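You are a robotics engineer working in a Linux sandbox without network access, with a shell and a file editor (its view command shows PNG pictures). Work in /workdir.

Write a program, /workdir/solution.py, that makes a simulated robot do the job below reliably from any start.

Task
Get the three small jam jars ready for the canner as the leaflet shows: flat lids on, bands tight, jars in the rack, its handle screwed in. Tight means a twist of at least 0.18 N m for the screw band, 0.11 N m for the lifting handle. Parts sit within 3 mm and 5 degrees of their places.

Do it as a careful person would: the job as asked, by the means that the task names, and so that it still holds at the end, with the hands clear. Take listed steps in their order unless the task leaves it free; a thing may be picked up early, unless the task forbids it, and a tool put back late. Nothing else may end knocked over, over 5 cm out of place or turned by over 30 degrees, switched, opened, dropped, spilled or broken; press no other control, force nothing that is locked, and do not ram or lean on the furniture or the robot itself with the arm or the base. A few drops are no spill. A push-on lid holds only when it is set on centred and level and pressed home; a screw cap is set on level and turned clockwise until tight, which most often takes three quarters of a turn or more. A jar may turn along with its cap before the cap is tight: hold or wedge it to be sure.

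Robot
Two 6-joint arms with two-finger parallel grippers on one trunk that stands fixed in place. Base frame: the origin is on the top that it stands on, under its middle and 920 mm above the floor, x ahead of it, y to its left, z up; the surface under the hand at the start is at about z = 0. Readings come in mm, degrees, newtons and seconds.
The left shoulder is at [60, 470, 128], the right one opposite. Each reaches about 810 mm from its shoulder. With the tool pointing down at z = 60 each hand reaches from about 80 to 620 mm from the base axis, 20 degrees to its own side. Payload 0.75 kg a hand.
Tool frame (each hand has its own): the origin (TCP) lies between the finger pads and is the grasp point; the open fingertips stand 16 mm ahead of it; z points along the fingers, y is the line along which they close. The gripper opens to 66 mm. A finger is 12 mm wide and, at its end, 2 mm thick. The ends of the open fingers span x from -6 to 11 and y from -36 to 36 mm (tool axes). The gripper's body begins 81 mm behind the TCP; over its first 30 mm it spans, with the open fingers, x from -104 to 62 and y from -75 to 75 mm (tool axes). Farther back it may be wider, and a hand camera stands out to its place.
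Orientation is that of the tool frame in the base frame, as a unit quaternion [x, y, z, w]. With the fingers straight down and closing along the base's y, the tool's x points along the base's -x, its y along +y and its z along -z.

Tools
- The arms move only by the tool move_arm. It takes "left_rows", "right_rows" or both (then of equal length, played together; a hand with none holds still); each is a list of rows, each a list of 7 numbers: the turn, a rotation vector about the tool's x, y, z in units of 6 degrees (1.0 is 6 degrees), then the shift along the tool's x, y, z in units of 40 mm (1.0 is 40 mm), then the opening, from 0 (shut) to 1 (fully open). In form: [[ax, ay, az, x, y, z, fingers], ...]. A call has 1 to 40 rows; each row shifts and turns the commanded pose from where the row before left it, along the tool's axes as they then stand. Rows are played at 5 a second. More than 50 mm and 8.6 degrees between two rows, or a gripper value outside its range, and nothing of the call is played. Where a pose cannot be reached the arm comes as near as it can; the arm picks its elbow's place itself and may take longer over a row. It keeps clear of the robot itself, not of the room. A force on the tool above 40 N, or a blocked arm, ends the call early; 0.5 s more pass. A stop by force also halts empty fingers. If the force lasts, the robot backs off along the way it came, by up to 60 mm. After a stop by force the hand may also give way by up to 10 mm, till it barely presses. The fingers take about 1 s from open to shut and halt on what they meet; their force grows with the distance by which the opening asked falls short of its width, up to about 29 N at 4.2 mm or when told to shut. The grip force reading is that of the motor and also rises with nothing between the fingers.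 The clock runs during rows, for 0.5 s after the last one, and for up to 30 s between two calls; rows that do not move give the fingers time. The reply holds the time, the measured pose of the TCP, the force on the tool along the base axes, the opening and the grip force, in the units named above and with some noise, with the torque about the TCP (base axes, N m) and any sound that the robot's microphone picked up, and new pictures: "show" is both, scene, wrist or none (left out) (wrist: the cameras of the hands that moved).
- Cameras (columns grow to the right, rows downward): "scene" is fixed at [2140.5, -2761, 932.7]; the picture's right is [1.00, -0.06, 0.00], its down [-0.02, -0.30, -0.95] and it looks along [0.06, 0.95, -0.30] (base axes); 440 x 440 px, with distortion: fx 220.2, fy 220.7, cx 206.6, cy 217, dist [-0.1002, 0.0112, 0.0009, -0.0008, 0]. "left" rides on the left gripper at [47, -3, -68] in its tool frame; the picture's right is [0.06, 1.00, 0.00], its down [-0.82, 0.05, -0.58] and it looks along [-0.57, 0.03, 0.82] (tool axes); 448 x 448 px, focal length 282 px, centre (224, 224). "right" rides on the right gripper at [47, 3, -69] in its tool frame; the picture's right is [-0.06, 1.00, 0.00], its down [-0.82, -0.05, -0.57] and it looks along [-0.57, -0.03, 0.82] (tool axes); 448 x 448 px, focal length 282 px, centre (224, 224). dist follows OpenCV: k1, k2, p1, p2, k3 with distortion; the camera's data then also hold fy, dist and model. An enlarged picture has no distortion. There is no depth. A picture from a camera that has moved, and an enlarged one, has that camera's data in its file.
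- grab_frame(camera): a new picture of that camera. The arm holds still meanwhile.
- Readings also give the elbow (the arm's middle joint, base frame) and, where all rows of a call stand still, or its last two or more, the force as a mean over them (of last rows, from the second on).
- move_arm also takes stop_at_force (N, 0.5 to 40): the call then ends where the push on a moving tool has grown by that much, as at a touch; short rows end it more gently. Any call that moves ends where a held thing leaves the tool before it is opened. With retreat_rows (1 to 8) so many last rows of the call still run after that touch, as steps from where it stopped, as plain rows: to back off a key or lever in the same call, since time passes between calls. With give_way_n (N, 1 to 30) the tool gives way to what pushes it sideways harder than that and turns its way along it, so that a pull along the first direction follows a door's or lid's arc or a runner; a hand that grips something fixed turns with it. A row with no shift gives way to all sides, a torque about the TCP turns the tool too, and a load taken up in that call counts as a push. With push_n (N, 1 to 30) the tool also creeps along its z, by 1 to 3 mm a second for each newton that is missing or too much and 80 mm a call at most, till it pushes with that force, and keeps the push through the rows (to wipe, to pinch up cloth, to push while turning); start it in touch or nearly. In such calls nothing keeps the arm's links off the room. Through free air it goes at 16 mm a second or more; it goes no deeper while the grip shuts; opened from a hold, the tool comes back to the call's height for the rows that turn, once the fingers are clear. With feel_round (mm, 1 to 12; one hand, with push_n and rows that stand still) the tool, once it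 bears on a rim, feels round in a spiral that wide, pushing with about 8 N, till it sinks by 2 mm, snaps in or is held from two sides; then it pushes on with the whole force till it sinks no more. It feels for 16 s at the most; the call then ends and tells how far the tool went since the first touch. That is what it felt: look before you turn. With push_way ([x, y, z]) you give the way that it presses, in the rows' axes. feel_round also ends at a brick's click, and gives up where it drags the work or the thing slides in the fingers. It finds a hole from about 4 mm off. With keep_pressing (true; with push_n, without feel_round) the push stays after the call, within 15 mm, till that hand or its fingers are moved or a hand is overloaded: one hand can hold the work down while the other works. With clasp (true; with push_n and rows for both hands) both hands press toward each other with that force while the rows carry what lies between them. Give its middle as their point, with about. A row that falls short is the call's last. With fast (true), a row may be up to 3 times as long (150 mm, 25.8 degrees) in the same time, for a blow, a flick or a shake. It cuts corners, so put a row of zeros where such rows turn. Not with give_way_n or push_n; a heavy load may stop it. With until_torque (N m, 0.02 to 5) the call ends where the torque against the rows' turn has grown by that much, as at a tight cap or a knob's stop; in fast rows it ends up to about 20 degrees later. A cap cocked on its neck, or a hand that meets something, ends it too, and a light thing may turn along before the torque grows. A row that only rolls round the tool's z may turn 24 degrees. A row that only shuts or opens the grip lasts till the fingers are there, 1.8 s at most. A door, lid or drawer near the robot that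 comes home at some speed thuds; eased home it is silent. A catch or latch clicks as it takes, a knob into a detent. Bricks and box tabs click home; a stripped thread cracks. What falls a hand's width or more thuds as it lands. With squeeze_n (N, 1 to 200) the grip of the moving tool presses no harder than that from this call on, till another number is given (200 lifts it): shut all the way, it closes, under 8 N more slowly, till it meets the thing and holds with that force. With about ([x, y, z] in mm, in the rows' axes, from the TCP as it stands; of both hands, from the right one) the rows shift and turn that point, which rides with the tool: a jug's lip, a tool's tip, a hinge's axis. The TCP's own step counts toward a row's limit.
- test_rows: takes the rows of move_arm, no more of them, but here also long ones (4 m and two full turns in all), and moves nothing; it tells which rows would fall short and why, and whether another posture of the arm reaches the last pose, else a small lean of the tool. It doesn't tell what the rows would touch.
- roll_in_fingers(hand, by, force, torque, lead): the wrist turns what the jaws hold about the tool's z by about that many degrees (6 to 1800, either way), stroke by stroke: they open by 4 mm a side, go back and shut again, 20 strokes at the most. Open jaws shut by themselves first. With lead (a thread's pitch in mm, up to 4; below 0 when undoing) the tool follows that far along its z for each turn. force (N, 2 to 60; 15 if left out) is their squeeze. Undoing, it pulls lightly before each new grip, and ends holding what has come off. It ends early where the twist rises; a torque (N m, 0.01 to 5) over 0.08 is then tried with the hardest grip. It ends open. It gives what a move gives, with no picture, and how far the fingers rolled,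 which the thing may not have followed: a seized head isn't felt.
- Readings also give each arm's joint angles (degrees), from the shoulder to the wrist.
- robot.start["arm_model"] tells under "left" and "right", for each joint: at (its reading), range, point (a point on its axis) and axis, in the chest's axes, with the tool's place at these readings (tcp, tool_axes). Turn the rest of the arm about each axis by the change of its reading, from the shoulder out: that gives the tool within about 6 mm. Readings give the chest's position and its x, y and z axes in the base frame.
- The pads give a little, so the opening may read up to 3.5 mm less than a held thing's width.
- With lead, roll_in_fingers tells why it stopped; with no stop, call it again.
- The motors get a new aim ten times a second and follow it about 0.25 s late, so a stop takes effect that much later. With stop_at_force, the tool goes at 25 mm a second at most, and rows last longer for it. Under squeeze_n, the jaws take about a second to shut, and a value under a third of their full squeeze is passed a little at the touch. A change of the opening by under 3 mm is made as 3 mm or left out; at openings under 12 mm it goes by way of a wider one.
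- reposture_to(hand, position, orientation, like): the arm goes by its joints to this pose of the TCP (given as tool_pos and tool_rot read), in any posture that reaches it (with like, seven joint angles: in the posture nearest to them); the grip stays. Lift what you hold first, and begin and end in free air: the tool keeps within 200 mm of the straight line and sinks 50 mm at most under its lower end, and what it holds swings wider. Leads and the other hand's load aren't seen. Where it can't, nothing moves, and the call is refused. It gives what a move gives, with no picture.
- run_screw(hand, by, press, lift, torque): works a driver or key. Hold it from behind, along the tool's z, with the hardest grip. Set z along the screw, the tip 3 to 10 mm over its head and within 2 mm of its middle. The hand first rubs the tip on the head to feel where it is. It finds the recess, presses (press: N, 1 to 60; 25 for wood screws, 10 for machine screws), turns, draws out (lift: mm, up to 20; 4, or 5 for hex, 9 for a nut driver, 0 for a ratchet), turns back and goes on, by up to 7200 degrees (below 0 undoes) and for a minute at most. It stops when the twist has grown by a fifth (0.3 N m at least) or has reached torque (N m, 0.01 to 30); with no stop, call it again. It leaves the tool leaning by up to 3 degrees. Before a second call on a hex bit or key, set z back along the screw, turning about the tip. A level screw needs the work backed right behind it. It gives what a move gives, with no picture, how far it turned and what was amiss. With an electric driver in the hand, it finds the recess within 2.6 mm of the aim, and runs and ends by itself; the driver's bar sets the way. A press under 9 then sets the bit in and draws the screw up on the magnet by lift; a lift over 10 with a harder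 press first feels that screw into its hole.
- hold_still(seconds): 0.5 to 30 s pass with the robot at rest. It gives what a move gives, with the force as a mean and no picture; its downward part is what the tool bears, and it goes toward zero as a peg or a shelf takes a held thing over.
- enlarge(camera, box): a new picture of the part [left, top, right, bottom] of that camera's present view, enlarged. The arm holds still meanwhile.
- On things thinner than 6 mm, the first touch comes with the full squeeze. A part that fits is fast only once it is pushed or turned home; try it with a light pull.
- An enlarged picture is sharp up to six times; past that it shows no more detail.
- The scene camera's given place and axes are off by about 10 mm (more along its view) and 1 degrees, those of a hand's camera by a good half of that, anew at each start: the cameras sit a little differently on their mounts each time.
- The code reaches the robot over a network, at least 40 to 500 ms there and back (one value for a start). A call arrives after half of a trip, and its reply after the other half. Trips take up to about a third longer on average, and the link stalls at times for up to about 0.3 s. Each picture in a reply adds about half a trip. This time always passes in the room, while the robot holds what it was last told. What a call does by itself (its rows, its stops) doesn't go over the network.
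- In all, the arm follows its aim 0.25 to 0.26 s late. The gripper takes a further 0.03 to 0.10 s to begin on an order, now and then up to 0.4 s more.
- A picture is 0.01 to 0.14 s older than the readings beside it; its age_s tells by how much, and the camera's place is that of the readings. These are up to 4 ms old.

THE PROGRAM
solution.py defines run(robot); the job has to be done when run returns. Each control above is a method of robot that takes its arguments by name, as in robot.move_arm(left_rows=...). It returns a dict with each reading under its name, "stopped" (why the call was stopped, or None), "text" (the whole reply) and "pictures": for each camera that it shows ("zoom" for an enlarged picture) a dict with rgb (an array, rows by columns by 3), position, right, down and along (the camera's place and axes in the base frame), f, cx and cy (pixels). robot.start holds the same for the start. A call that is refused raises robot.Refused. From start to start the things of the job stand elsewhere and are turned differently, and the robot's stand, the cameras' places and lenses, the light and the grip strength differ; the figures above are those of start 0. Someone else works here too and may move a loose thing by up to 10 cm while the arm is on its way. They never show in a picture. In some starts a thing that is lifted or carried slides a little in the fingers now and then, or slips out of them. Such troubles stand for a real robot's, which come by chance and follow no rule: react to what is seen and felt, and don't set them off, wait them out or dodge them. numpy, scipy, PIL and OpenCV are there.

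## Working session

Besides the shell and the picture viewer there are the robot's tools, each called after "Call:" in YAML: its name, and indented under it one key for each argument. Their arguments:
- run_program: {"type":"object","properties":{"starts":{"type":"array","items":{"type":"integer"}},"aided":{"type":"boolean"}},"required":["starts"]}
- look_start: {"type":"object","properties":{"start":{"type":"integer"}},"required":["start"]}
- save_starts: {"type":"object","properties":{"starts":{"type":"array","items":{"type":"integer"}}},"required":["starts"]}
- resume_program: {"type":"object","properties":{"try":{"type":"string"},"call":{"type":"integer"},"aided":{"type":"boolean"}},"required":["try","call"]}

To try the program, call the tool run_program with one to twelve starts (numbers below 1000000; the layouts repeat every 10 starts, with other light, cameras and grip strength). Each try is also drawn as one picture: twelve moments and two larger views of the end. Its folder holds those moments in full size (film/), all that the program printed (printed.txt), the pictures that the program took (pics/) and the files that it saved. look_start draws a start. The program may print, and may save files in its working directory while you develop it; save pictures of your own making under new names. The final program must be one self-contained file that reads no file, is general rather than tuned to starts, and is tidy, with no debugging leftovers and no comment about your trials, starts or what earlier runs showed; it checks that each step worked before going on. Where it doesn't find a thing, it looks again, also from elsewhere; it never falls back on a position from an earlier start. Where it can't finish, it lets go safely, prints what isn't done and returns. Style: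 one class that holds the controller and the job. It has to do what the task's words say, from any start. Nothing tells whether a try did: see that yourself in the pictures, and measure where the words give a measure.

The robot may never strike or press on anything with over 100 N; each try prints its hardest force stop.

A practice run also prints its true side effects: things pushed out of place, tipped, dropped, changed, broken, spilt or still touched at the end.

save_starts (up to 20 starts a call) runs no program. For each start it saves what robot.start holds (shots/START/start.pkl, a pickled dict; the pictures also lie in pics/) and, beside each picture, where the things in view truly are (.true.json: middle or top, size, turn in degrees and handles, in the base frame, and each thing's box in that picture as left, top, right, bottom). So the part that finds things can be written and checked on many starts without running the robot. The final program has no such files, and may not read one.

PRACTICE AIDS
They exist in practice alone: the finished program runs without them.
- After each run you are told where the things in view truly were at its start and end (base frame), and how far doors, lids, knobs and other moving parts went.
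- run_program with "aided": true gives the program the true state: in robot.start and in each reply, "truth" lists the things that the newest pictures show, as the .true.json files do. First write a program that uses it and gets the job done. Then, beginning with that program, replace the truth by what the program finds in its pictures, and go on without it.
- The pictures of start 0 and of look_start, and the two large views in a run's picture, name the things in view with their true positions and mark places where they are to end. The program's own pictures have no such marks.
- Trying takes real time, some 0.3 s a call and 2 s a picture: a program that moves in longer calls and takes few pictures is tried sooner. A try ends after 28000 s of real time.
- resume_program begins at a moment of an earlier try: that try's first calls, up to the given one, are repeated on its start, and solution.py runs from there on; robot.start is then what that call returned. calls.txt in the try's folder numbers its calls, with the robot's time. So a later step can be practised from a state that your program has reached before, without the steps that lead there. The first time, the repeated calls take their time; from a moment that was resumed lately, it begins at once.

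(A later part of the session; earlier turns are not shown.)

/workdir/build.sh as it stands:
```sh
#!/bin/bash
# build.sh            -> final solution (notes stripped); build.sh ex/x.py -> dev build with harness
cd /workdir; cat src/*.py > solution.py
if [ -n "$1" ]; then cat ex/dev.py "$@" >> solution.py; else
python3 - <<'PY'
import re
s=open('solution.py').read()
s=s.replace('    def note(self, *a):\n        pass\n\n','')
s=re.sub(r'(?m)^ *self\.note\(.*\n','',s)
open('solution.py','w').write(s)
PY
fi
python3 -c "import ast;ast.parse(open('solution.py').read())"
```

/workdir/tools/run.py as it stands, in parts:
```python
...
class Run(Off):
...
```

```bash
cd /workdir && cat src/m_ctl.py
```

```text
# ---------------------------------------------------------------- controller and job

# How far a joint rests behind its command: by the arm's weight and by a jar's, for each forearm
# length of lever, and by friction, which grows with that load.
GRAVITY_LAG, JAR_LAG = np.array([[0, 1.0, 0.33, 1.2, 1.0, 0], [0, 0.3, 0.12, 0.7, 1.4, 0]]) * DEG
STEADY_LAG, FRICTION_LAG = np.array([[0, 0.23, 0, 0, 0, 0], [0.14, 0.34, 0.16, 0.05, 0.1, 0.1]]) * DEG
# Reach, azimuth inwards, height, lean, roll and side tilt (degrees) of the look round, and of rest.
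SURVEY = np.array([(200, 5, 330, -8, 0, 0), (190, 45, 330, -8, 0, 0), (190, 90, 330, -8, 0, 0),
                   (300, 78, 300, 0, 0, 0), (320, 55, 250, 5, -15, 14), (340, 35, 310, -14, -50, 0),
                   (310, 35, 250, 0, 60, -12), (300, 45, 290, 15, 150, 0), (270, 55, 300, 0, 70, 0)])
OTHER_SURVEYS = np.array([(0, 0, 0, 0, 0, 0), (15, -12, 10, 6, -10, 0), (10, 8, 15, 8, -25, 0)])
REST = (250, 15, 300)
EASING = (60, 60, 50, 30, 30, 10)    # how fast a way has to gain room from its ends, in mm for a radian of each joint
BERTH = (118.0, 84.0)    # radius and height of the space round an arm's foot that the robot keeps its hands out of
# How each part is taken: the height on it that lies at a depth in the tool, how much deeper the
# fingers then dip, the opening before and with it, the way back to clear it, how far it is lifted,
# how far over its seat it enters, and the most that the hand may lean there (degrees).
GRASPS = {kind: SimpleNamespace(**dict(zip("height depth dip open width back rise entry lean".split(), values)))
          for kind, values in {"jar": (48, 0, 0, 66, 54.5, 49, 42, 27, 65),
                               "lid": (5.6, 12, 3, 59, 47.6, 7, 25, 9, 20),
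                               "band": (11, 8, 0, 66, 55.1, 17, 28, 12, 30),
                               "closed jar": (11, 8, 0, 66, 55.1, 17, 90, 27, 30),
                               "handle": (116, 0, 0, 42, 29.8, 34, 75, 9, 65)}.items()}
LEANS = (0, 10, 20, 30, 37, 45, 55, 65, 90, 110, 125, 140, 150, 160, 170, 180)
# What each part goes on, and how high over that its foot comes to rest before any screwing.
SEATS = {"jar": ("rack", RACK_FLOOR), "lid": ("jar", 74.0), "band": ("lid", -2.3),
         "closed jar": ("rack", RACK_FLOOR + 66), "handle": ("rack", BOSS_TOP + 4.5)}
CUPS, STUD, SPOTS = (0, 1, 2), 3, CUP_SPOTS + [np.zeros(3)]    # the places on the rack
# What may be uppermost at a cup or the stud, and about how high its foot then is.
STACKS = [{"band": 77, "lid": 82, "jar": RACK_FLOOR}] * 3 + [{"handle": 26}]
PITCH = {"closed jar": 4.5, "handle": 1.1}
HOME = {"closed jar": RACK_FLOOR + 66, "handle": BOSS_TOP}    # their height on the rack when screwed down
TWIST = {"closed jar": 0.32, "handle": 0.28}      # N m beyond the wrist's friction; 0.18 and 0.11 are asked
WRIST_FRICTION = 0.04
WAIST = 40                                        # how far under its band a jar is held
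SEEN, SURE = 0.4, 0.5                             # least score of a fit that is believed, and beyond doubt


class Setback(Exception):
    """A step did not go as planned."""


def holding(kind, lean, lower=0, shallower=0):
    """Where a part lies in the tool frame when the fingers take it at a lean to its axis."""
    grasp = GRASPS[kind]
    height = grasp.height - lower
    if grasp.depth:    # held by its rim, where the fingertips' corners must not reach too far
        height = HEIGHT[kind] / 2 + np.cos(lean) * (height - HEIGHT[kind] / 2 + 4 * abs(np.sin(lean)))
    return inverse(pose(pointing(0, lean), height * UP) @ pose(np.eye(3), -(grasp.depth + shallower) * UP))


def grip_height(kind, held):
    """How high on a part's axis the fingers have it."""
    return apply(inverse(held), GRASPS[kind].depth * UP)[2]


def new_part(kind, frame):
    return SimpleNamespace(kind=kind, frame=frame, place=None, tight=False)


def backed(tool, distance):
    return shifted(tool, -distance * tool[:3, 2])


def holds_for(kind, frame, for_seat=True):
    """The ways to hold a part that lies like this, the best first, each with its cost: those in
    which it can be set on its seat, or all."""
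    grasp, tilt, holds = GRASPS[kind], tilt_of(frame) / DEG, []
    shifts = [(0, 0)] + [(0, 9)] * (not grasp.depth) + [(26, 0)] * (kind == "jar" and not for_seat)
    for lean, (lower, shallower) in itertools.product({*LEANS, *np.negative(LEANS[:-1])}, shifts):
        if abs(abs(lean) - tilt) < 60 and (abs(lean) <= grasp.lean or not for_seat):
            ill_seen = lean < -30 if kind == "jar" else kind == "handle" and -50 < lean < -15
            cost = abs(abs(lean) - tilt / (1 + for_seat)) / 35 + ill_seen + lower / 30 + shallower / 6
            holds.append((cost, holding(kind, lean * DEG, lower, shallower)))
    return sorted(holds, key=lambda hold: hold[0])


def middle_of(part):
    return apply(part.frame, SHAPES[part.kind].middle * UP)


class Canner:
    def __init__(self, robot):
        self.robot, self.reply = robot, robot.start
        self.arms = {hand: new_arm(robot.start, hand) for hand in HANDS}
        for hand, arm in self.arms.items():
            self.read(hand)
            arm.command, arm.lag = arm.joints, np.zeros((2, 6))
            arm.opening, arm.load, arm.resting = FULL_OPENING, None, False
        self.body = np.vstack([solids_of("trunk", np.eye(4))] + [
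            solids_of("arm foot", pose(np.eye(3), arm.shoulder * [1, 1, 0])) for arm in self.arms.values()])
        self.rack, self.parts, self.boards, self.stands, self.misses = None, [], [], NOTHING, []
        self.berth, self.draws = np.array(BERTH), np.random.default_rng(0)

    # ------------------------------------------------------------ moving

    def call(self, control, **arguments):
        reply = getattr(self.robot, control)(**arguments)
        if "left_tool_pos" in reply:
            self.reply = reply
            for hand in HANDS:
                self.read(hand)
        return reply

    def read(self, hand):
        """Takes over the joint readings, refined by the reading of the tool's place."""
        arm = self.arms[hand]
        joints = np.array(self.reply[hand + "_joint angles"])[JOINTS] * DEG
        read = pose(chain(arm, joints)[0][:3, :3], self.reply[hand + "_tool_pos"])
        finer = joints_for(arm, read, joints, as_read=True)
        arm.joints = joints if finer is None else finer

    def tool(self, hand):
        return true_tool(self.arms[hand], self.arms[hand].joints)

    def play(self, commands, **options):
        """Plays a list of joint commands for each hand that moves. Tells whether the twist rose."""
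        rows = {}
        commands = {hand: in_rows(self.arms[hand], self.arms[hand].command, path) for hand, path in commands.items()}
        for hand, path in commands.items():
            arm = self.arms[hand]
            frames = [chain(arm, joints)[0] for joints in [arm.command, *path]]
            rows[hand] = [[*(turn_vector(step[:3, :3]) / (6 * DEG)).tolist(), *(step[:3, 3] / 40).tolist(),
                           arm.opening / FULL_OPENING]
                          for step in (inverse(a) @ b for a, b in zip(frames, frames[1:]))]
        count = max(map(len, rows.values()))
        for hand in rows:
            rows[hand] += [[0] * 6 + rows[hand][-1][6:]] * (count - len(rows[hand]))
        for first in range(0, count, 40):
            reply = self.call("move_arm", **{hand + "_rows": rows[hand][first:first + 40] for hand in rows}, **options)
            stopped = reply["stopped"]
            if not stopped and "out of reach" in reply["text"]:
                stopped, self.berth = "the arm keeps clear of the robot", self.berth + 4
            if stopped:
                for arm in self.arms.values():
                    arm.command = arm.joints
                if "torque grew" not in stopped:
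                    raise Setback(stopped)
                return True
            for hand, path in commands.items():
                self.arms[hand].command = path[:first + 40][-1]
        return False

    def anchor(self, hand):
        """Gives the present command anew as an absolute pose, for rows only add up."""
        arm = self.arms[hand]
        frame = chain(arm, arm.command)[0]
        with contextlib.suppress(self.robot.Refused):
            self.call("reposture_to", hand=hand, position=frame[:3, 3].tolist(),
                      orientation=Rotation.from_matrix(frame[:3, :3]).as_quat().tolist(),
                      like=np.insert(arm.command / DEG, 2, 0).tolist())

    def posture(self, hand, target, near=None):
        arm = self.arms[hand]
        near = posture_for(arm, target) if near is None else near
        joints = None if near is None else joints_for(arm, target, near)
        if joints is None:
            raise Setback("a pose is out of reach")
        return joints

    def sweep(self, hand, start, goal):
        """Postures from the start to the goal, one a row, easing in and out."""
        arm, count = self.arms[hand], 2
        while True:
            path = start + (1 - np.cos(np.linspace(0, np.pi, count + 1)))[:, None] / 2 * (goal - start)
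            frames = [chain(arm, joints)[0] for joints in path]
            steps = np.array([difference(b, a) for a, b in zip(frames, frames[1:])])
            excess = max(np.linalg.norm(steps[:, :3], axis=1).max() / 30,
                         np.linalg.norm(steps[:, 3:], axis=1).max() / (6.5 * DEG))
            if excess <= 1:
                return list(path[1:])
            count = int(np.ceil(count * excess))

    def lead(self, hand, path):
        """Commands that make the joints follow a path in spite of friction and gravity,
        and the way in which each joint goes last."""
        arm = self.arms[hand]
        commands, before, way = [], arm.joints, np.zeros(6)
        weight = GRAVITY_LAG + JAR_LAG * (arm.load is not None and "jar" in arm.load.kind)
        for joints in path:
            moving = np.abs(joints - before) > 0.05 * DEG
            way, before = np.where(moving, np.sign(joints - before), way), np.where(moving, joints, before)
            learnt = arm.lag.mean(0) + way * (arm.lag[0] - arm.lag[1]) / 2
            sag = weight * gravity_levers(arm, joints) + STEADY_LAG
            commands.append(joints + sag + way * (FRICTION_LAG + 0.52 * np.abs(sag)) + learnt)
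        return commands, way

    def drive(self, hand, path, free=True, **options):
        """Takes the joints along a path. In free air, learns from how far short they stop."""
        arm, start = self.arms[hand], self.arms[hand].joints
        commands, way = self.lead(hand, path)
        arm.resting = False
        self.play({hand: commands + commands[-1:]}, **options)
        miss = np.clip(path[-1] - arm.joints, -0.5 * DEG, 0.5 * DEG)
        if free:
            gain = np.where(np.abs(arm.joints - start) > 0.03 * DEG, 0.15, 0.4)
            arm.lag = np.clip(arm.lag + np.array([way > 0, way < 0]) * gain * miss, -DEG, DEG)

    def glide(self, hand, target, step=12.0, free=True):
        """A straight move that slows down towards its end."""
        arm, start = self.arms[hand], self.tool(hand)
        change = difference(target, start)
        count = np.ceil(1.5 * max(np.linalg.norm(change[:3]) / step, np.linalg.norm(change[3:]) / (5 * DEG), 0.5))
        path = [arm.joints]
        for share in np.sin(np.linspace(0, np.pi / 2, int(count) + 1)[1:]):
            path.append(self.posture(hand, nudged(start, change * share), path[-1]))
        self.drive(hand, path[1:], free)

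    def settle(self, hand, target, tolerance, slack=None, point=(0, 0, 0)):
        """Corrects until a point of the tool rests at its place in the target pose, with some slack
        in height. The last millimetre is made up by the wrist, whose joints stick least."""
        arm, slack = self.arms[hand], slack or 1.5 * tolerance
        for attempt in range(9):
            tool = self.tool(hand)
            miss = apply(target, point) - apply(tool, point)
            aside, askew = np.linalg.norm(miss[:2]), angle_between(tool[:3, 2], target[:3, 2])
            if aside < tolerance and abs(miss[2]) < slack and askew < DEG or attempt == 8:
                break
            if aside < 1.8 and abs(miss[2]) < slack and askew < 0.7 * DEG and tilt_of(tool) > 120 * DEG:
                _, points, axes = chain(arm, arm.joints)
                slope = np.cross(axes[3:5], apply(tool, point) - points[3:5])[:, :2].T
                self.drive(hand, [arm.joints + np.r_[0, 0, 0, np.linalg.solve(slope, miss[:2]), 0]])
            else:
                self.glide(hand, target)
        if aside > 3.5 or abs(miss[2]) > 6:
            raise Setback("the hand is held off its place")

    def relax(self, hand):
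        """Stops pressing and twisting, and stays."""
        self.drive(hand, [self.arms[hand].joints])

    def grip(self, hand, opening):
        arm = self.arms[hand]
        arm.opening = opening
        self.play({hand: [arm.command] * 4})

    def grips(self, hand, kind):
        return abs(self.reply[hand + "_opening"] - GRASPS[kind].width) < 3.2

    # ------------------------------------------------------------ planning

    def solids(self, without=()):
        return np.vstack([self.body, self.stands] + [
            solids_of(part.kind, part.frame) for part in self.parts
            if not any(part is other for other in [*without, *(arm.load for arm in self.arms.values())])])

    def shape_of(self, hand):
        """The points of the hand with what it holds."""
        arm = self.arms[hand]
        if arm.load is None:
            return hand_points(arm.opening)
        return np.vstack([hand_points(GRASPS[arm.load.kind].width), load_points(arm.load.kind, arm.held)])

    def room(self, without=(), other=None):
        """What a hand has to keep clear of: all but the given parts, and the other hand if named."""
        points = arm_points(self.arms[other], self.arms[other].joints, self.shape_of(other)) if other else []
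        berths = [[*arm.shoulder[:2], 0, *UP, *self.berth] for arm in self.arms.values()]
        return SimpleNamespace(solids=np.vstack([self.solids(without), berths]), boards=self.boards, other=points)

    def crowding(self, hand, tool, local, room):
        """The cost of a tool pose by how near things are; infinite where they are too near."""
        arm = self.arms[hand]
        if (joints := posture_for(arm, tool)) is None:
            return np.inf
        points = arm_points(arm, joints, local)
        points[:len(local), :3] = apply(tool, local[:, :3])
        gaps = gaps_in(room, points)
        return np.inf if gaps.min() < 0 else 0.25 * np.log1p(np.exp(-gaps / 3).sum() * 3)

    def best_pose(self, hand, kind, held, frame, room, back, rise):
        """The cost and the tool pose of the best way round to have a part at the frame, such that
        the hand can also go back along its fingers and straight up from there."""
        arm, local, options = self.arms[hand], hand_points(GRASPS[kind].open), []
< truncated lines 274-343 >
        def length(route):
            frames = [chain(arm, joints)[0] for joints in [arm.joints] + route]
            return sum(np.linalg.norm(difference(a, b) * [1, 1, 2, 60, 60, 60]) for a, b in zip(frames, frames[1:]))

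        yield from sorted(routes, key=length)

    def free_path(self, hand, goal):
        """Postures to the goal that keep 15 mm to spare, or less near the ends. If no route
        does, the best one is varied until it does, or nearly."""
        arm, room, local = self.arms[hand], self.room(other=OTHER[hand]), self.shape_of(hand)

        def spare(joints):
            return gaps_in(room, arm_points(arm, joints, local)).min()

        def variants():
            for spread in np.tile([10, 20, 40], 150):
                yield [self.varied(hand, via, spread) for via in chosen[:-1] or [(arm.joints + goal) / 2]] + [goal]

        ends = [(joints, spare(joints) - 3) for joints in (arm.joints, goal)]
        best, chosen, way = -np.inf, [goal], None
        for route in itertools.chain(self.routes(hand, goal), variants()):
            path, worst = np.vstack([self.sweep(hand, *leg) for leg in zip([arm.joints] + route, route)]), np.inf
            for joints in path:
                wanted = min(15, *(gap + np.linalg.norm((joints - end) * EASING) for end, gap in ends))
                if (worst := min(worst, spare(joints) - wanted)) <= best:
                    break
            else:
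                best, chosen, way = worst, route, path
            if best >= 0:
                break
        self.note("route", None, None, best, [])
        if best < -14:
            raise Setback("no free way for the %s hand" % hand)
        return way

    def travel(self, hand, target, alone=True):
        """Takes the hand to a pose by a way that is free, with the other one at rest unless it helps."""
        if alone:
            self.rest(OTHER[hand])
        self.anchor(hand)
        self.drive(hand, self.free_path(hand, self.posture(hand, target)))

    def rest(self, hand):
        if not self.arms[hand].resting:
            self.travel(hand, self.outlook(hand, *REST), alone=False)
            self.arms[hand].resting = True

    # ------------------------------------------------------------ looking

    def view_of(self, hand, picture):
        arm = self.arms[hand]
        joints = joints_for(arm, stated_camera(picture) @ inverse(arm.mount), arm.joints, as_read=True)
        joints = arm.joints if joints is None else joints
        tool = true_tool(arm, joints)
        return prepare(SimpleNamespace(
            hand=hand, rgb=np.ascontiguousarray(picture["rgb"], np.uint8), lens=lens_of(picture),
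            joints=joints, tool=tool, camera=tool @ true_mount(arm), opening=self.reply[hand + "_opening"]))

    def look(self, hand, point=None, radius=0.0):
        """A new view from the hand as it stands; enlarged round a point if one is given."""
        self.play({hand: [self.arms[hand].command]})
        if point is None:
            return self.view_of(hand, self.call("grab_frame", camera=hand)["pictures"][hand])
        arm = self.arms[hand]
        whole = SimpleNamespace(camera=self.tool(hand) @ true_mount(arm), lens=arm.lens)
        spots = project(whole, point + radius * np.vstack([np.eye(3), -np.eye(3)]) @ whole.camera[:3, :3].T)
        half = np.clip(np.ptp(spots, axis=0).max() / 2, 40, arm.frame_size / 2)
        middle = np.clip(spots.mean(0), half, arm.frame_size - half)
        box = np.r_[middle - half, middle + half].astype(int).tolist()
        return self.view_of(hand, self.call("enlarge", camera=hand, box=box)["pictures"]["zoom"])

    def outlook(self, hand, reach, azimuth, height, lean=0, roll=0, side=0):
        """A tool pose given from the hand's shoulder, mirrored for the left hand."""
        mirror = DEG if hand == "right" else -DEG
        place = self.arms[hand].shoulder * [1, 1, 0] + reach * level(azimuth * mirror) + height * UP
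        rotation = pointing(azimuth * mirror, lean * DEG) @ turn([side * mirror, 0, 0])
        return pose(rotation @ turn([0, 0, roll * mirror]), place)

    def survey(self, entries):
        """Views of the whole top from both hands."""
        views = []
        for hand in HANDS:
            self.anchor(hand)
        for entry in entries:
            goals = {hand: self.posture(hand, self.outlook(hand, *entry)) for hand in HANDS}
            self.play({hand: self.sweep(hand, self.arms[hand].command, goal) + [goal] * 2
                       for hand, goal in goals.items()}, show="wrist")
            views += [self.view_of(hand, self.reply["pictures"][hand]) for hand in HANDS]
        for arm in self.arms.values():
            arm.resting = False
        return views

    def calibrate(self):
        """Finds both arms' errors from how the top's grain lies in overlapping views."""
        views = []
        for change in OTHER_SURVEYS:
            views += self.survey(SURVEY + change)
            adjust(self.arms, views, grain_matches(views, rough=True), [200, 60, 20, 6, 2, 1, 0.6])
            support = adjust(self.arms, views, grain_matches(views, rough=False), [1, 0.6, 0.4, 0.4])
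            if np.sum(support > 40) >= 2 * len(SURVEY) - 2:
                break
        for view in views:
            view.tool = view.camera @ inverse(true_mount(self.arms[view.hand]))
        return views

    def vantages(self, hand, part):
        """Two tool poses from which the camera sees a part well, from different sides."""
        arm, middle, local = self.arms[hand], middle_of(part), self.shape_of(hand) + [0, 0, 0, 12]
        room, screens, options = self.room(), self.screens(part), []
        nearest = 140 + 1.4 * SHAPES[part.kind].size
        for further, steep, swing in itertools.product((0, 50, 110), (78, 66, 54, 42), (0, -25, 25, -55, 55)):
            azimuth = azimuth_of(middle - arm.shoulder) + (swing + self.draws.uniform(-10, 10)) * DEG
            eye = middle + (nearest + further) * (UP * np.sin(steep * DEG) - level(azimuth) * np.cos(steep * DEG))
            rotation = pointing(azimuth, (75 - steep) * DEG)
            tool = pose(rotation, eye - rotation @ arm.mount[:3, 3])
            cost = strain(arm, tool) + further / 120 + ((66 - steep) / 35) ** 2
            if np.isfinite(cost) and np.isfinite(self.crowding(hand, tool, local, room)):
                unseen = hidden(screens, outline(part.kind, part.frame, eye)[0][::8], eye).mean()
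                options.append((cost + 4 * unseen, eye - middle, tool))
        pairs = [(a[0] + b[0] + 0.1 * max(0, 32 - angle_between(a[1], b[1]) / DEG), a, b)
                 for a, b in itertools.combinations(options, 2)]
        best = min(pairs, key=lambda pair: pair[0], default=[])[1:]
        return [tool for _, _, tool in sorted(best, key=lambda option: option[1][2])]

    def screens(self, part):
        """The solids that may hide a part: all but itself and what it rests on or holds."""
        solids = self.solids(self.stack_of(part.frame, part) if part is not self.rack else [part])
        return solids[np.linalg.norm(solids[:, :3] - part.frame[:3, 3], axis=1) < 330]

    def sight(self, hand, *parts, anyhow=False, tries=2):
        """Looks closely from two sides at a spot where one of these parts may be.
        Takes over where the best fitting one is and returns it, or None if none fits."""
        first, screens = parts[0], self.screens(parts[0])
        self.arms[hand].opening = FULL_OPENING
        for _ in range(tries):
            views = []
            for tool in self.vantages(hand, first):
                self.travel(hand, tool)
                views.append(self.look(hand, middle_of(first), SHAPES[first.kind].size + 18))
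            fits = [(*closer_fit(views, part.kind, part.frame, screens), part) for part in parts]
            if anyhow and best_of(fits)[1] < SURE:
                fits += [(*closer_fit(views, part.kind, part.frame, screens, anyhow), part) for part in parts]
            frame, score, part = best_of(fits)
            self.note("locate", part, frame, score, views)
            if score > SEEN:
                self.move(part, frame)
                return part
        return None

    def finds(self, hand, part):
        """Tells whether a part is near where it was, and takes over how it lies there."""
        loose = part.place is None and part is not self.rack
        twins = [new_part(kind, part.frame) for kind in DISCS if loose and part.kind in DISCS and kind != part.kind]
        if self.sight(hand, part, *twins, anyhow=loose) is part:
            return True
        self.misses.append(part)
        return False

    def locate(self, hand, part):
        if not self.finds(hand, part):
            raise Setback("the %s is not where it was" % part.kind)

    def move(self, part, frame):
        """Takes over a part's new place; what is on the rack goes with it."""
        for other in self.parts:
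            if part is self.rack and other.place is not None:
                other.frame = frame @ inverse(part.frame) @ other.frame
        part.frame = frame

    def confirm(self, hand, part):
        """Looks at a part from just over it and takes over where it is."""
        view = self.look(hand)
        frame, score = fit_part([view], part.kind, part.frame, [2, 2, 1], [0, 0, 0], self.screens(part))
        self.note("confirm", part, frame, score, [view])
        if score < SEEN:
            raise Setback("the %s is not where it was" % part.kind)
        self.move(part, frame)

    def check_load(self, hand):
        """Looks at what the hand holds, for it may have slid down. Returns the view."""
        arm, views = self.arms[hand], [self.look(hand)]
        kind, tool, fits = arm.load.kind, views[0].tool, []
        if not self.grips(hand, kind):
            raise Setback("the %s is not in the fingers" % kind)
        if kind == "handle":
            views.append(self.look(hand, (tool @ arm.held)[:3, 3], 35))
        rocks = 0.025 if kind == "handle" else 0.004    # on the knob's ribs
        for slide, turned in itertools.product((0, 5, 10), (False, True)):
            guess = tool @ shifted(arm.held, -slide * tool[2, :3] * [1, 0, 1])
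            frame, score = fit_part(views, kind, guess, [2, 0.3, 2.5], [rocks, 0.08 if turned else 0.015, rocks],
                                    axes=tool[:3, :3], pivot=grip_height(kind, arm.held))
            fits.append((frame, score - 0.03 * turned - 0.003 * slide))
        frame, score = best_of(fits)
        self.note("load", arm.load, frame, score, views, tool @ arm.held)
        if score > SEEN:
            arm.held = inverse(tool) @ frame
        return views[0]

    def rack_stands(self, hand):
        """Looks past the hand's load to tell whether the rack, or what is on it, is still where it was."""
        arm, view = self.arms[hand], self.check_load(hand)
        mask_out(view, load_points(arm.load.kind, arm.held)[:, :3])
        for part in self.parts:
            if part is self.rack or part.place is not None and part is not arm.load:
                frame, score = fit_part([view], part.kind, part.frame, [2, 2, 1], [0, 0, 0.02], self.screens(part))
                self.note("hover", part, frame, score, [view])
                if score > SEEN:
                    return np.linalg.norm(frame[:2, 3] - part.frame[:2, 3]) < 2.5
        return False

    def note(self, *a):
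        pass

    def take_stock(self, views):
        """Finds the rack and the loose parts. Returns what may be a part but is not sure to be."""
        frame, score = find_rack(views, self.body, azimuth_of(self.rack.frame[:3, 0]) if self.rack else 0)
        if score < 0.3:
            raise Setback("the rack is not to be seen")
        if self.rack is None:
            self.rack = new_part("rack", frame)
            self.boards = find_boards(views, np.vstack([self.body, solids_of("rack", frame)]))
        self.move(self.rack, frame)
        found = [fit for kind in KINDS for fit in find_loose(views, kind, self.boards, self.body)]
        for part in self.parts[1:]:
            if part.place is None:
                frame, score = fit_part(best_views(views, middle_of(part)), part.kind, part.frame, [1, 1, 1], [0, 0, 0])
                found.append((frame, score + 0.1, part.kind))    # what has not moved is known better
        self.parts, doubtful = [self.rack] + [part for part in self.parts if part.place is not None], []
        for frame, score, kind in sorted(found, key=lambda fit: -fit[1]):
            part = new_part(kind, frame)
            (self.parts if score > SURE and self.is_new(part) and not self.missed(part) else doubtful).append(part)
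        self.note("stock", None, None, 0, views, [(s, k, f) for f, s, k in found])
        return doubtful

    def add_stands(self):
        """Notes the posts under the lids and the holder round the handle."""
        for part in self.parts:
            if part.kind == "handle" or part.kind == "lid" and part.frame[2, 3] > POST_TOP - 5:
                kind = "lid post" if part.kind == "lid" else "handle holder"
                self.stands = np.vstack([self.stands, solids_of(kind, aimed(part.kind, part.frame, UP))])

    def is_new(self, part):
        """Tells whether no other part takes up the place of this one. On a jar in the rack anything may lie."""
        middle = middle_of(part)
        known = [solids_of(other.kind, other.frame) for other in self.parts[1:]
                 if other is not part and (other.place is None or middle[2] < 76)]
        return distance_to(np.vstack([NOTHING] + known), np.array([middle]))[0] > 3

    def missed(self, part):
        """How often such a part was looked for in vain at this spot."""
        return sum(other.kind == part.kind and np.linalg.norm(middle_of(other) - middle_of(part)) < 12
                   for other in self.misses)

    def search(self, doubtful):
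        """Looks closely at the parts of a kind of which there seem to be too many, and at what may be
        a part of a kind of which there are too few."""
        def surplus(kind):
            return len(self.loose(kind)) - len(self.lacking(kind))

        for part in self.loose("band"):
            if surplus("jar") < 0 and part.frame[2, 3] > 45 and tilt_of(part.frame) < 100 * DEG:
                part.kind = "closed jar"
        for kind in KINDS:
            for part in self.loose(kind)[::-1]:
                if surplus(kind) > 0 and not self.finds(self.nearest_hand(part), part):
                    self.forget([part])
        for kind in KINDS:
            likely = sorted((part for part in doubtful if part.kind == kind), key=self.missed)
            for part in itertools.islice((part for part in likely if surplus(kind) < 0 and self.is_new(part)), 4):
                self.parts.append(part)
                if not (self.finds(self.nearest_hand(part), part) and self.is_new(part)):
                    self.forget([part])
```

```bash
cd /workdir && cat ex/full.py ex/dev.py; cat tools/tw.py; cat /tmp/q5.py; ls runs/030_start300; cat runs/030_start300/printed.txt; grep -n "" runs/030_start300/calls.txt | sed -n 1,20p
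```

```text
class Dev(Canner):
    notes=[]; nrec=0
    def view_of(s,h,p):
        v=Canner.view_of(s,h,p); v.n=len(s.robot.log)-1; return v
    def note(s,what,part,frame,score,views,extra=None):
        R=s.robot
        if what=='setback':
            import traceback; extra=traceback.format_exc(); s.nrec+=1
            print('  at call',len(R.log)-1,*[l.split()[-1] for l in extra.split('\n') if l.startswith('  File')][2:])
        s.notes.append(dict(what=what,n=len(R.log)-1,kind=part and part.kind,guess=part and part.frame,frame=frame,score=score,views=[(v.n,v.hand) for v in views],extra=extra,
            screens=s.screens(part) if part else None,parts=[(p.kind,p.frame,p.place) for p in s.parts],boards=s.boards,stands=s.stands,tight=[p.tight for p in s.parts]))
        if s.nrec>MAXREC: raise SystemExit
MAXREC=7
def run(robot):
    R=Logged(robot); c=Dev(R); R.owner=c
    try: c.work()
    except SystemExit: pass
    finally: R.save(); pickle.dump(c.notes,open('notes.pkl','wb'))


# ======== dev harness
import pickle, time
np.set_printoptions(precision=2,suppress=True,linewidth=170)
class Logged:
    def __init__(s,robot):
        s.r=robot; s.start=robot.start; s.Refused=robot.Refused; s.log=[]; s.owner=None; s.tag=None; s.truth=[]
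        s.rec('start',{},robot.start)
    def rec(s,name,args,r):
        d={k:v for k,v in r.items() if k!='pictures'}
        d['pics']={k:{a:(b if a!='rgb' else cv2.imencode('.png',np.ascontiguousarray(b[...,::-1]))[1].tobytes()) for a,b in v.items()} for k,v in r.get('pictures',{}).items() if k!='scene'}
        d.update(call=name,args=args,n=len(s.log),tag=s.tag)
        if s.owner is not None and hasattr(s.owner,'arms'):
            d['before']={h:a.command.copy() for h,a in s.owner.arms.items() if hasattr(a,'command')}; d['errors']={h:a.errors.copy() for h,a in s.owner.arms.items()}
        if r.get('truth'): s.truth=r['truth']
        s.log.append(d)
    def __getattr__(s,name):
        def f(**a):
            r=getattr(s.r,name)(**a); s.rec(name,a,r)

            return r
        return f
    def save(s): pickle.dump(s.log,open('log.pkl','wb'))
    def things(s,name):
        out=[]
        for d in s.log:
            ts=[t for t in d.get('truth',[]) if t['name']==name]
            out=ts+[o for o in out if all(np.linalg.norm(np.subtract(o['centre'],t['centre']))>25 for t in ts)]
        return out
def harness(robot,body,cls=None):
    R=Logged(robot); c=(cls or Canner)(R); R.owner=c
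    try: body(c,R)
    finally: R.save()
def resume(robot,path,n,body):
    L=pickle.load(open('/workdir/runs/'+path+'/log.pkl','rb')); st=dict(L[0])
    st['pictures']={k:dict(p,rgb=cv2.imdecode(np.frombuffer(p['rgb'],np.uint8),1)[...,::-1]) for k,p in L[0]['pics'].items()}
    now=robot.start; R=Logged(robot); R.log=L[:n+1]; R.start=st; c=Canner(R); R.owner=c
    c.reply=now if 'left_tool_pos' in now else [d for d in R.log if 'left_tool_pos' in d][-1]
    for h,a in c.arms.items():
        a.errors=L[n+1]['errors'][h]; a.command=L[n+1]['before'][h]; c.read(h)
        rows=[d['args'][h+'_rows'] for d in R.log if h+'_rows' in d['args']]; a.opening=rows[-1][-1][-1]
    try: body(c,R)
    finally: R.save()
class Dropper(Logged):
    """opens the fingers in the middle of a carry: s.drop = rows with a load still to go"""
    drop=None
    def move_arm(s,**a):
        c=s.owner; hit=False
        for h in HANDS:
            rows=a.get(h+'_rows')
            if rows and s.drop is not None and c.arms[h].load is not None and c.arms[h].opening==0 and np.abs(np.array(rows)[:,:6]).sum()>0.05:
                if s.drop<len(rows):
                    k=s.drop; w=min(1,(GRASPS[c.arms[h].load.kind].width+9)/66); rows=[list(r) for r in rows[:k+3]]
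                    for r in rows[k:]: r[6]=w
                    rows+=[[0]*6+[w]]*2
                    a={h+'_rows':rows}; s.drop=None; hit=c.arms[h].load.kind; hand=h; break
                s.drop-=len(rows)
        r=s.r.move_arm(**a); s.rec('move_arm',a,r)
        if hit:
            r=dict(r,stopped='injected: the held thing left the tool'); print('drop',hit,len(s.log)-1,r[hand+'_tool_pos'])
        return r
from run import *
for a in sys.argv[1:]:
  for p in sorted(glob.glob('/workdir/runs/'+a+'*')):
    N=pickle.load(open(p+'/notes.pkl','rb')); L=load(p); i=0; out=[]
    while i<len(N):
        if N[i]['what']=='twist':
            j=i
            while j+1<len(N) and N[j+1]['what']=='twist': j+=1
            d0,d1=L[N[i]['n']],L[N[j]['n']]; h=[h for h in HANDS if h+'_rows' in d1['args']][0]; o=OTHER[h]; pre=L[N[i]['n']-1]
            kind='B' if d1[h+'_opening']>45 else 'H'
            out.append('%s%d:%.2f/%.2f'%(kind,j-i+1,N[j]['score'],d1[h+'_moment'][2])+('(%.2f %.1f %.1f g%.0f,%.0f)'%(d1[o+'_moment'][2],d1[o+'_opening'],d1[h+'_opening'],d1[o+'_grip_force'],d1[h+'_grip_force']) if kind=='B' else ''))
            i=j
        i+=1
    print(p[-3:],*out)
from run import *
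for name,sel in (('029_start111',(0,1)),('029_start115',(3,)),('029_start129',(3,)),('029_start110',(1,)),('029_start116',(3,))):
    r=Run(name); N=r.N; L=r.L; i=0; k=0
    while i<len(N):
        if N[i]['what']=='twist':
            j=i
            while j+1<len(N) and N[j+1]['what']=='twist': j+=1
            if k in sel:
                d1=L[N[j]['n']]; h=[h for h in HANDS if h+'_rows' in d1['args']][0]
                print(name,k,h,'call',N[i]['n'])
                print('  M',*['%.2f'%N[m]['score'] for m in range(i,j+1)])
                q0=L[N[i]['n']][h+'_joint angles'][6]
                print('  q',*['%.1f'%abs(L[N[m]['n']][h+'_joint angles'][6]-q0) for m in range(i,j+1)])
                print('  Fz',*['%.0f'%L[N[m]['n']][h+'_ft_force'][2] for m in range(i,j+1,3)], 'op',*['%.1f'%L[N[m]['n']][h+'_opening'] for m in range(i,j+1,3)])
                for m in range(j+1,min(len(N),j+9)): print('    ',r.line(m)[:150])
            k+=1; i=j
        i+=1
calls.txt
film
film.png
pics
printed.txt
solution.py
Setback: the band is not where it was
The jars are ready for the canner.
1:1 1.0 s reposture_to
2:2 2.1 s reposture_to
3:3 5.6 s move_arm
4:4 9.4 s move_arm
5:5 13.4 s move_arm
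6:6 16.6 s move_arm
7:7 20.0 s move_arm
8:8 23.4 s move_arm
9:9 30.6 s move_arm
10:10 36.4 s move_arm
11:11 42.7 s move_arm
12:12 74.2 s reposture_to
13:13 77.4 s move_arm
14:14 78.6 s reposture_to
15:15 84.2 s move_arm
16:16 85.4 s move_arm
17:17 85.8 s enlarge
18:18 87.2 s reposture_to
19:19 92.8 s move_arm
20:20 93.9 s move_arm
```

```bash
cd /workdir/tools && export OMP_NUM_THREADS=1 PYTHONPATH=.:$PYTHONPATH && cat run.py && cat > /tmp/t1.py <<'E'
from run import *
for name in ('029_start110','029_start112','029_start117','029_start127'):
    r=Run(name)
    last=[d for d in r.L if d.get('truth')][-6:]
    print(name)
    for d in last:
        for t in d['truth']:
            if t['name'] in('screw band','closed jar','jam jar') or 'band' in t['name'] or 'closed' in t['name']: print('  ',d['n'],{k:v for k,v in t.items() if k!='box'})
    break
E
python3 /tmp/t1.py; wc -l ../runs/030_start30[027]/calls.txt; tail -3 ../runs/030_start300/calls.txt; ls ../runs/030_start300/pics | tail -5; ls ../runs/030_start300/film
```

```text
from off import *
KIND={'small jam jar':'jar','flat lid':'lid','screw band':'band','lifting handle':'handle','canning rack':'rack'}
HC={'closed jar':7.5,'jar':38,'lid':2.2,'band':7.5,'handle':64.5,'rack':16.6}
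class Run(Off):
    def __init__(s,name):
        s.path=glob.glob('/workdir/runs/'+name+'*')[0] if not os.path.exists('/workdir/runs/'+name) else '/workdir/runs/'+name
        Off.__init__(s,s.path); s.N=pickle.load(open(s.path+'/notes.pkl','rb')); s.G=np.eye(4)
        st=[n for n in s.N if n['what']=='stock']
        A=[];B=[]
        if st and any('truth' in d for d in s.L):
            T=alltruth(s.L[:st[0]['n']+1])
            for k,F,_ in st[0]['parts']:
                if k in('lid','rack','handle','band') and tilt_of(F)<5*DEG:
                    p=apply(F,HC[k]*UP); t=min(T,key=lambda t:np.linalg.norm(t['centre']-p)+1e3*(KIND.get(t['name'])!=k))
                    if np.linalg.norm(t['centre']-p)<20: A.append(p[:2]); B.append(t['centre'][:2])
            A,B=np.array(A),np.array(B); a,b=A-A.mean(0),B-B.mean(0); th=np.arctan2((a[:,0]*b[:,1]-a[:,1]*b[:,0]).sum(),(a*b).sum()); R=turn(th*UP)
            s.G=pose(R,np.r_[B.mean(0),0]-R@np.r_[A.mean(0),0])
    def truth(s,n,kind,F):
        p=apply(s.G@F,HC[kind]*UP)
        for d in s.L[n:max(n-4,0):-1]:
            c=[t for t in d.get('truth',[]) if KIND.get(t['name'])==kind.replace('closed jar','band')]
            if c:
                t=min(c,key=lambda t:np.linalg.norm(t['centre']-p)); return t,p-t['centre']
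        return None,None
    def vs(s,note): return [s.view(n,h) for n,h in note['views']]
    def line(s,i):
        n=s.N[i]; k=n['kind']; F=n['frame']; t=''
        if F is not None and k and n['what'] not in('stroke',):
            tr,d=s.truth(n['n'],k,F); t='%s t%.1f'%(F[:3,3].round(1),tilt_of(F)/DEG)
            if tr is not None and n['what']!='down': t+=' err%s/t%s'%(d.round(1),tr['tilt'])
            ref=n['extra'] if n['what'] in('load','down') else n['guess']
            t+=' d%s'%(F[:3,3]-ref[:3,3]).round(1)
        elif n['what']=='stroke':
            d=s.L[n['n']]; h=[h for h in HANDS if h+'_rows' in d['args']][0]; t='%s F%s M%s'%(F[:3,3].round(1),np.round(d[h+'_ft_force']),d[h+'_moment'][2])
        elif n['what']=='setback': t=n['extra'].strip().split('\n')[-1]
        return ' '.join(('%d[%d] %s %s %.2f %s'%(i,n['n'],n['what'],k or '',n['score'],t)).split())
029_start110
   885 {'name': 'screw band', 'centre': [182.0, -59.0, 81.0], 'size': [57.0, 57.0, 15.0], 'yaw': -171.0, 'tilt': 0, 'foot_top_z': [74.0, 89.0]}
   885 {'name': 'screw band', 'centre': [178.0, 23.0, 81.0], 'size': [57.0, 57.0, 15.0], 'yaw': 66.0, 'tilt': 0, 'foot_top_z': [74.0, 89.0]}
   885 {'name': 'screw band', 'centre': [108.0, -22.0, 81.0], 'size': [57.0, 57.0, 15.0], 'yaw': 4.0, 'tilt': 0, 'foot_top_z': [74.0, 89.0]}
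   885 {'name': 'band board', 'centre': [166.0, 200.0, 12.0], 'size': [190.0, 240.0, 24.0], 'yaw': 96.0, 'tilt': 0, 'foot_top_z': [0.0, 24.0]}
   886 {'name': 'screw band', 'centre': [182.0, -59.0, 81.0], 'size': [57.0, 57.0, 15.0], 'yaw': -171.0, 'tilt': 0, 'foot_top_z': [74.0, 89.0]}
   886 {'name': 'screw band', 'centre': [178.0, 23.0, 81.0], 'size': [57.0, 57.0, 15.0], 'yaw': 66.0, 'tilt': 0, 'foot_top_z': [74.0, 89.0]}
   886 {'name': 'screw band', 'centre': [108.0, -22.0, 81.0], 'size': [57.0, 57.0, 15.0], 'yaw': 4.0, 'tilt': 0, 'foot_top_z': [74.0, 89.0]}
   886 {'name': 'band board', 'centre': [166.0, 200.0, 12.0], 'size': [190.0, 240.0, 24.0], 'yaw': 96.0, 'tilt': 0, 'foot_top_z': [0.0, 24.0]}
   887 {'name': 'screw band', 'centre': [182.0, -59.0, 81.0], 'size': [57.0, 57.0, 15.0], 'yaw': -171.0, 'tilt': 0, 'foot_top_z': [74.0, 89.0]}
   887 {'name': 'screw band', 'centre': [178.0, 23.0, 81.0], 'size': [57.0, 57.0, 15.0], 'yaw': 66.0, 'tilt': 0, 'foot_top_z': [74.0, 89.0]}
   887 {'name': 'screw band', 'centre': [108.0, -22.0, 81.0], 'size': [57.0, 57.0, 15.0], 'yaw': 4.0, 'tilt': 0, 'foot_top_z': [74.0, 89.0]}
   887 {'name': 'band board', 'centre': [166.0, 200.0, 12.0], 'size': [190.0, 240.0, 24.0], 'yaw': 96.0, 'tilt': 0, 'foot_top_z': [0.0, 24.0]}
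   888 {'name': 'screw band', 'centre': [182.0, -59.0, 81.0], 'size': [57.0, 57.0, 15.0], 'yaw': -171.0, 'tilt': 0, 'foot_top_z': [74.0, 89.0]}
   888 {'name': 'screw band', 'centre': [178.0, 23.0, 81.0], 'size': [57.0, 57.0, 15.0], 'yaw': 66.0, 'tilt': 0, 'foot_top_z': [74.0, 89.0]}
   888 {'name': 'screw band', 'centre': [108.0, -22.0, 81.0], 'size': [57.0, 57.0, 15.0], 'yaw': 4.0, 'tilt': 0, 'foot_top_z': [74.0, 89.0]}
   888 {'name': 'band board', 'centre': [166.0, 200.0, 12.0], 'size': [190.0, 240.0, 24.0], 'yaw': 96.0, 'tilt': 0, 'foot_top_z': [0.0, 24.0]}
   889 {'name': 'screw band', 'centre': [182.0, -59.0, 81.0], 'size': [57.0, 57.0, 15.0], 'yaw': -171.0, 'tilt': 0, 'foot_top_z': [74.0, 89.0]}
   889 {'name': 'screw band', 'centre': [178.0, 23.0, 81.0], 'size': [57.0, 57.0, 15.0], 'yaw': 66.0, 'tilt': 0, 'foot_top_z': [74.0, 89.0]}
   889 {'name': 'screw band', 'centre': [108.0, -22.0, 81.0], 'size': [57.0, 57.0, 15.0], 'yaw': 4.0, 'tilt': 0, 'foot_top_z': [74.0, 89.0]}
   889 {'name': 'band board', 'centre': [166.0, 200.0, 12.0], 'size': [190.0, 240.0, 24.0], 'yaw': 96.0, 'tilt': 0, 'foot_top_z': [0.0, 24.0]}
   890 {'name': 'screw band', 'centre': [182.0, -59.0, 81.0], 'size': [57.0, 57.0, 15.0], 'yaw': -171.0, 'tilt': 0, 'foot_top_z': [74.0, 89.0]}
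   890 {'name': 'screw band', 'centre': [178.0, 23.0, 81.0], 'size': [57.0, 57.0, 15.0], 'yaw': 66.0, 'tilt': 0, 'foot_top_z': [74.0, 89.0]}
   890 {'name': 'screw band', 'centre': [108.0, -22.0, 81.0], 'size': [57.0, 57.0, 15.0], 'yaw': 4.0, 'tilt': 0, 'foot_top_z': [74.0, 89.0]}
   890 {'name': 'band board', 'centre': [166.0, 200.0, 12.0], 'size': [190.0, 240.0, 24.0], 'yaw': 96.0, 'tilt': 0, 'foot_top_z': [0.0, 24.0]}
  928 ../runs/030_start300/calls.txt
  867 ../runs/030_start302/calls.txt
  891 ../runs/030_start307/calls.txt
 2686 total
926 2333.0 s move_arm
927 2334.1 s reposture_to
928 2341.3 s move_arm
975_zoom.png
981_zoom.json
981_zoom.png
986_zoom.json
986_zoom.png
00_0s.png
01_84s.png
02_152s.png
03_209s.png
04_341s.png
05_531s.png
06_821s.png
07_1087s.png
08_1346s.png
09_1603s.png
10_1981s.png
11_2342s.png
```

```bash
cd /workdir && ./build.sh ex/full.py && tail -3 solution.py && md5sum old/final_v1.py
```

```text
    try: c.work()
    except SystemExit: pass
    finally: R.save(); pickle.dump(c.notes,open('notes.pkl','wb'))
ba054edbbaa15ac993eb068b6a6b9346  old/final_v1.py
```

Call:
run_program:
  starts: [300,302,307,319,305,309]
  aided: true

```text
start 300: the program ran to its end; ended at 2448 s after 999 calls; force stops 0; side effects: none; picture: runs/031_start300/film.png
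truly, at the start (base frame, mm): canning rack middle [157.0, -18.0, 17.0], turned 93.0 degrees; flat lid middle [256.0, 160.0, 26.0], turned 96.0 degrees; screw band middle [197.0, 326.0, 13.0], turned 17.0 degrees; jam board middle [187.0, -243.0, 20.0], turned 97.0 degrees; band board middle [166.0, 200.0, 12.0], turned 96.0 degrees
truly, at the end (base frame, mm): canning rack middle [157.0, -18.0, 17.0], turned 93.0 degrees; small jam jar middle [108.0, -21.0, 46.0], turned 58.0 degrees; flat lid middle [178.0, 24.0, 84.0], turned -112.0 degrees; small jam jar middle [178.0, 24.0, 46.0], turned -126.0 degrees; small jam jar middle [182.0, -57.0, 46.0], turned 20.0 degrees; flat lid middle [108.0, -21.0, 84.0], turned -109.0 degrees; screw band middle [182.0, -57.0, 81.0], turned 166.0 degrees; screw band middle [178.0, 24.0, 81.0], turned 67.0 degrees; screw band middle [108.0, -21.0, 81.0], turned 99.0 degrees; lifting handle middle [157.0, -18.0, 89.0], turned 97.0 degrees; jam board middle [187.0, -243.0, 20.0], turned 97.0 degrees; band board middle [166.0, 200.0, 12.0], turned 96.0 degrees
Setback: the jar is not where it was
  at call 33 mount transfer pick take_hold confirm
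The jars are ready for the canner.

start 302: the program ran to its end; ended at 1853 s after 894 calls; force stops 0; side effects: none; picture: runs/031_start302/film.png
truly, at the start (base frame, mm): canning rack middle [144.0, -30.0, 17.0], turned 90.0 degrees; small jam jar middle [28.0, -249.0, 38.0], turned -146.0 degrees; small jam jar middle [208.0, -364.0, 38.0], turned -101.0 degrees; screw band middle [207.0, 302.0, 8.0], turned 92.0 degrees; jam board middle [161.0, -232.0, 20.0], turned 91.0 degrees; band board middle [110.0, 191.0, 12.0], turned 80.0 degrees
truly, at the end (base frame, mm): canning rack middle [145.0, -35.0, 17.0], turned 88.0 degrees; small jam jar middle [97.0, -35.0, 46.0], turned -87.0 degrees; small jam jar middle [167.0, -79.0, 46.0], turned 147.0 degrees; flat lid middle [97.0, -34.0, 84.0], turned -111.0 degrees; small jam jar middle [170.0, 4.0, 46.0], turned -66.0 degrees; flat lid middle [171.0, 4.0, 84.0], turned -85.0 degrees; screw band middle [97.0, -35.0, 81.0], turned 142.0 degrees; screw band middle [170.0, 4.0, 81.0], turned -95.0 degrees; lifting handle middle [145.0, -35.0, 89.0], turned 89.0 degrees; jam board middle [161.0, -232.0, 20.0], turned 91.0 degrees; band board middle [110.0, 191.0, 12.0], turned 80.0 degrees
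The jars are ready for the canner.

start 307: the program ran to its end; ended at 1827 s after 893 calls; force stops 0; side effects: none; picture: runs/031_start307/film.png
truly, at the start (base frame, mm): canning rack middle [150.0, -32.0, 17.0], turned 90.0 degrees; flat lid middle [260.0, 198.0, 26.0], turned 108.0 degrees; screw band middle [262.0, 282.0, 18.0], turned 121.0 degrees; band board middle [164.0, 219.0, 12.0], turned 108.0 degrees; jam board middle [189.0, -237.0, 20.0], turned 89.0 degrees
truly, at the end (base frame, mm): canning rack middle [150.0, -32.0, 17.0], turned 90.0 degrees; small jam jar middle [172.0, 10.0, 46.0], turned -70.0 degrees; flat lid middle [173.0, 11.0, 84.0], turned -93.0 degrees; small jam jar middle [173.0, -73.0, 46.0], turned 112.0 degrees; flat lid middle [101.0, -31.0, 84.0], turned 106.0 degrees; small jam jar middle [101.0, -31.0, 46.0], turned 55.0 degrees; flat lid middle [173.0, -74.0, 84.0], turned -75.0 degrees; screw band middle [101.0, -31.0, 81.0], turned -12.0 degrees; screw band middle [172.0, 10.0, 81.0], turned 45.0 degrees; screw band middle [173.0, -73.0, 81.0], turned 166.0 degrees; lifting handle middle [150.0, -32.0, 89.0], turned 89.0 degrees; jam board middle [189.0, -237.0, 20.0], turned 89.0 degrees; band board middle [164.0, 219.0, 12.0], turned 108.0 degrees
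The jars are ready for the canner.

start 319: the program ran to its end; ended at 1979 s after 869 calls; force stops 0; side effects: none; picture: runs/031_start319/film.png
truly, at the start (base frame, mm): flat lid middle [339.0, -215.0, 26.0], turned -96.0 degrees; screw band middle [265.0, -391.0, 8.0], turned -159.0 degrees; screw band middle [397.0, -316.0, 8.0], turned -19.0 degrees; band board middle [250.0, -257.0, 12.0], turned -96.0 degrees; canning rack leaflet middle [580.0, -227.0, 133.0], turned -92.0 degrees
truly, at the end (base frame, mm): canning rack middle [280.0, -28.0, 17.0], turned -91.0 degrees; small jam jar middle [257.0, 14.0, 46.0], turned 168.0 degrees; flat lid middle [255.0, -69.0, 84.0], turned 96.0 degrees; small jam jar middle [255.0, -69.0, 46.0], turned -73.0 degrees; flat lid middle [258.0, 14.0, 84.0], turned 90.0 degrees; small jam jar middle [328.0, -29.0, 46.0], turned 51.0 degrees; flat lid middle [327.0, -28.0, 84.0], turned 84.0 degrees; screw band middle [328.0, -29.0, 81.0], turned -138.0 degrees; screw band middle [255.0, -69.0, 81.0], turned -68.0 degrees; screw band middle [257.0, 14.0, 81.0], turned 4.0 degrees; lifting handle middle [280.0, -28.0, 89.0], turned -101.0 degrees; band board middle [250.0, -257.0, 12.0], turned -96.0 degrees; canning rack leaflet middle [580.0, -227.0, 133.0], turned -92.0 degrees
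The jars are ready for the canner.

start 305: the program ran to its end; ended at 2377 s after 968 calls; force stops 0; side effects: none; picture: runs/031_start305/film.png
truly, at the start (base frame, mm): canning rack middle [256.0, -70.0, 17.0], turned -90.0 degrees; flat lid middle [256.0, -235.0, 26.0], turned -90.0 degrees; flat lid middle [341.0, -235.0, 26.0], turned -90.0 degrees; screw band middle [360.0, -416.0, 8.0], turned 7.0 degrees; screw band middle [399.0, -140.0, 8.0], turned 147.0 degrees; band board middle [256.0, -285.0, 12.0], turned -90.0 degrees; canning rack leaflet middle [574.0, -265.0, 133.0], turned -93.0 degrees
truly, at the end (base frame, mm): canning rack middle [255.0, -73.0, 17.0], turned -90.0 degrees; small jam jar middle [304.0, -72.0, 46.0], turned -179.0 degrees; small jam jar middle [231.0, -31.0, 46.0], turned 88.0 degrees; small jam jar middle [232.0, -113.0, 46.0], turned 168.0 degrees; flat lid middle [232.0, -113.0, 84.0], turned 102.0 degrees; screw band middle [231.0, -31.0, 81.0], turned 145.0 degrees; screw band middle [232.0, -113.0, 81.0], turned 145.0 degrees; lifting handle middle [255.0, -73.0, 89.0], turned -103.0 degrees; band board middle [256.0, -285.0, 12.0], turned -90.0 degrees; canning rack leaflet middle [574.0, -265.0, 133.0], turned -93.0 degrees; jam board middle [202.0, 150.0, 20.0], turned -93.0 degrees
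Setback: the closed jar is not where it was
  at call 373 screw_band regrip confirm
The jars are ready for the canner.

start 309: the program ran to its end; ended at 1977 s after 896 calls; force stops 0; side effects: none; picture: runs/031_start309/film.png
truly, at the start (base frame, mm): canning rack middle [280.0, -28.0, 17.0], turned -91.0 degrees; small jam jar middle [257.0, 231.0, 48.0], turned -100.0 degrees; flat lid middle [339.0, -215.0, 26.0], turned -96.0 degrees; screw band middle [265.0, -391.0, 8.0], turned -159.0 degrees; screw band middle [397.0, -316.0, 8.0], turned -19.0 degrees; band board middle [250.0, -257.0, 12.0], turned -96.0 degrees; canning rack leaflet middle [580.0, -227.0, 133.0], turned -92.0 degrees; jam board middle [216.0, 198.0, 20.0], turned -100.0 degrees
truly, at the end (base frame, mm): canning rack middle [280.0, -28.0, 17.0], turned -91.0 degrees; small jam jar middle [257.0, 13.0, 46.0], turned 172.0 degrees; flat lid middle [256.0, -69.0, 84.0], turned 67.0 degrees; small jam jar middle [257.0, -69.0, 46.0], turned -89.0 degrees; flat lid middle [257.0, 13.0, 84.0], turned 92.0 degrees; small jam jar middle [328.0, -29.0, 46.0], turned 52.0 degrees; flat lid middle [328.0, -29.0, 84.0], turned 87.0 degrees; screw band middle [328.0, -29.0, 81.0], turned -137.0 degrees; screw band middle [257.0, -69.0, 81.0], turned -68.0 degrees; screw band middle [257.0, 13.0, 81.0], turned 4.0 degrees; lifting handle middle [280.0, -28.0, 89.0], turned -115.0 degrees; band board middle [250.0, -257.0, 12.0], turned -96.0 degrees; jam board middle [216.0, 198.0, 20.0], turned -100.0 degrees; canning rack leaflet middle [580.0, -227.0, 133.0], turned -92.0 degrees
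The jars are ready for the canner.
```

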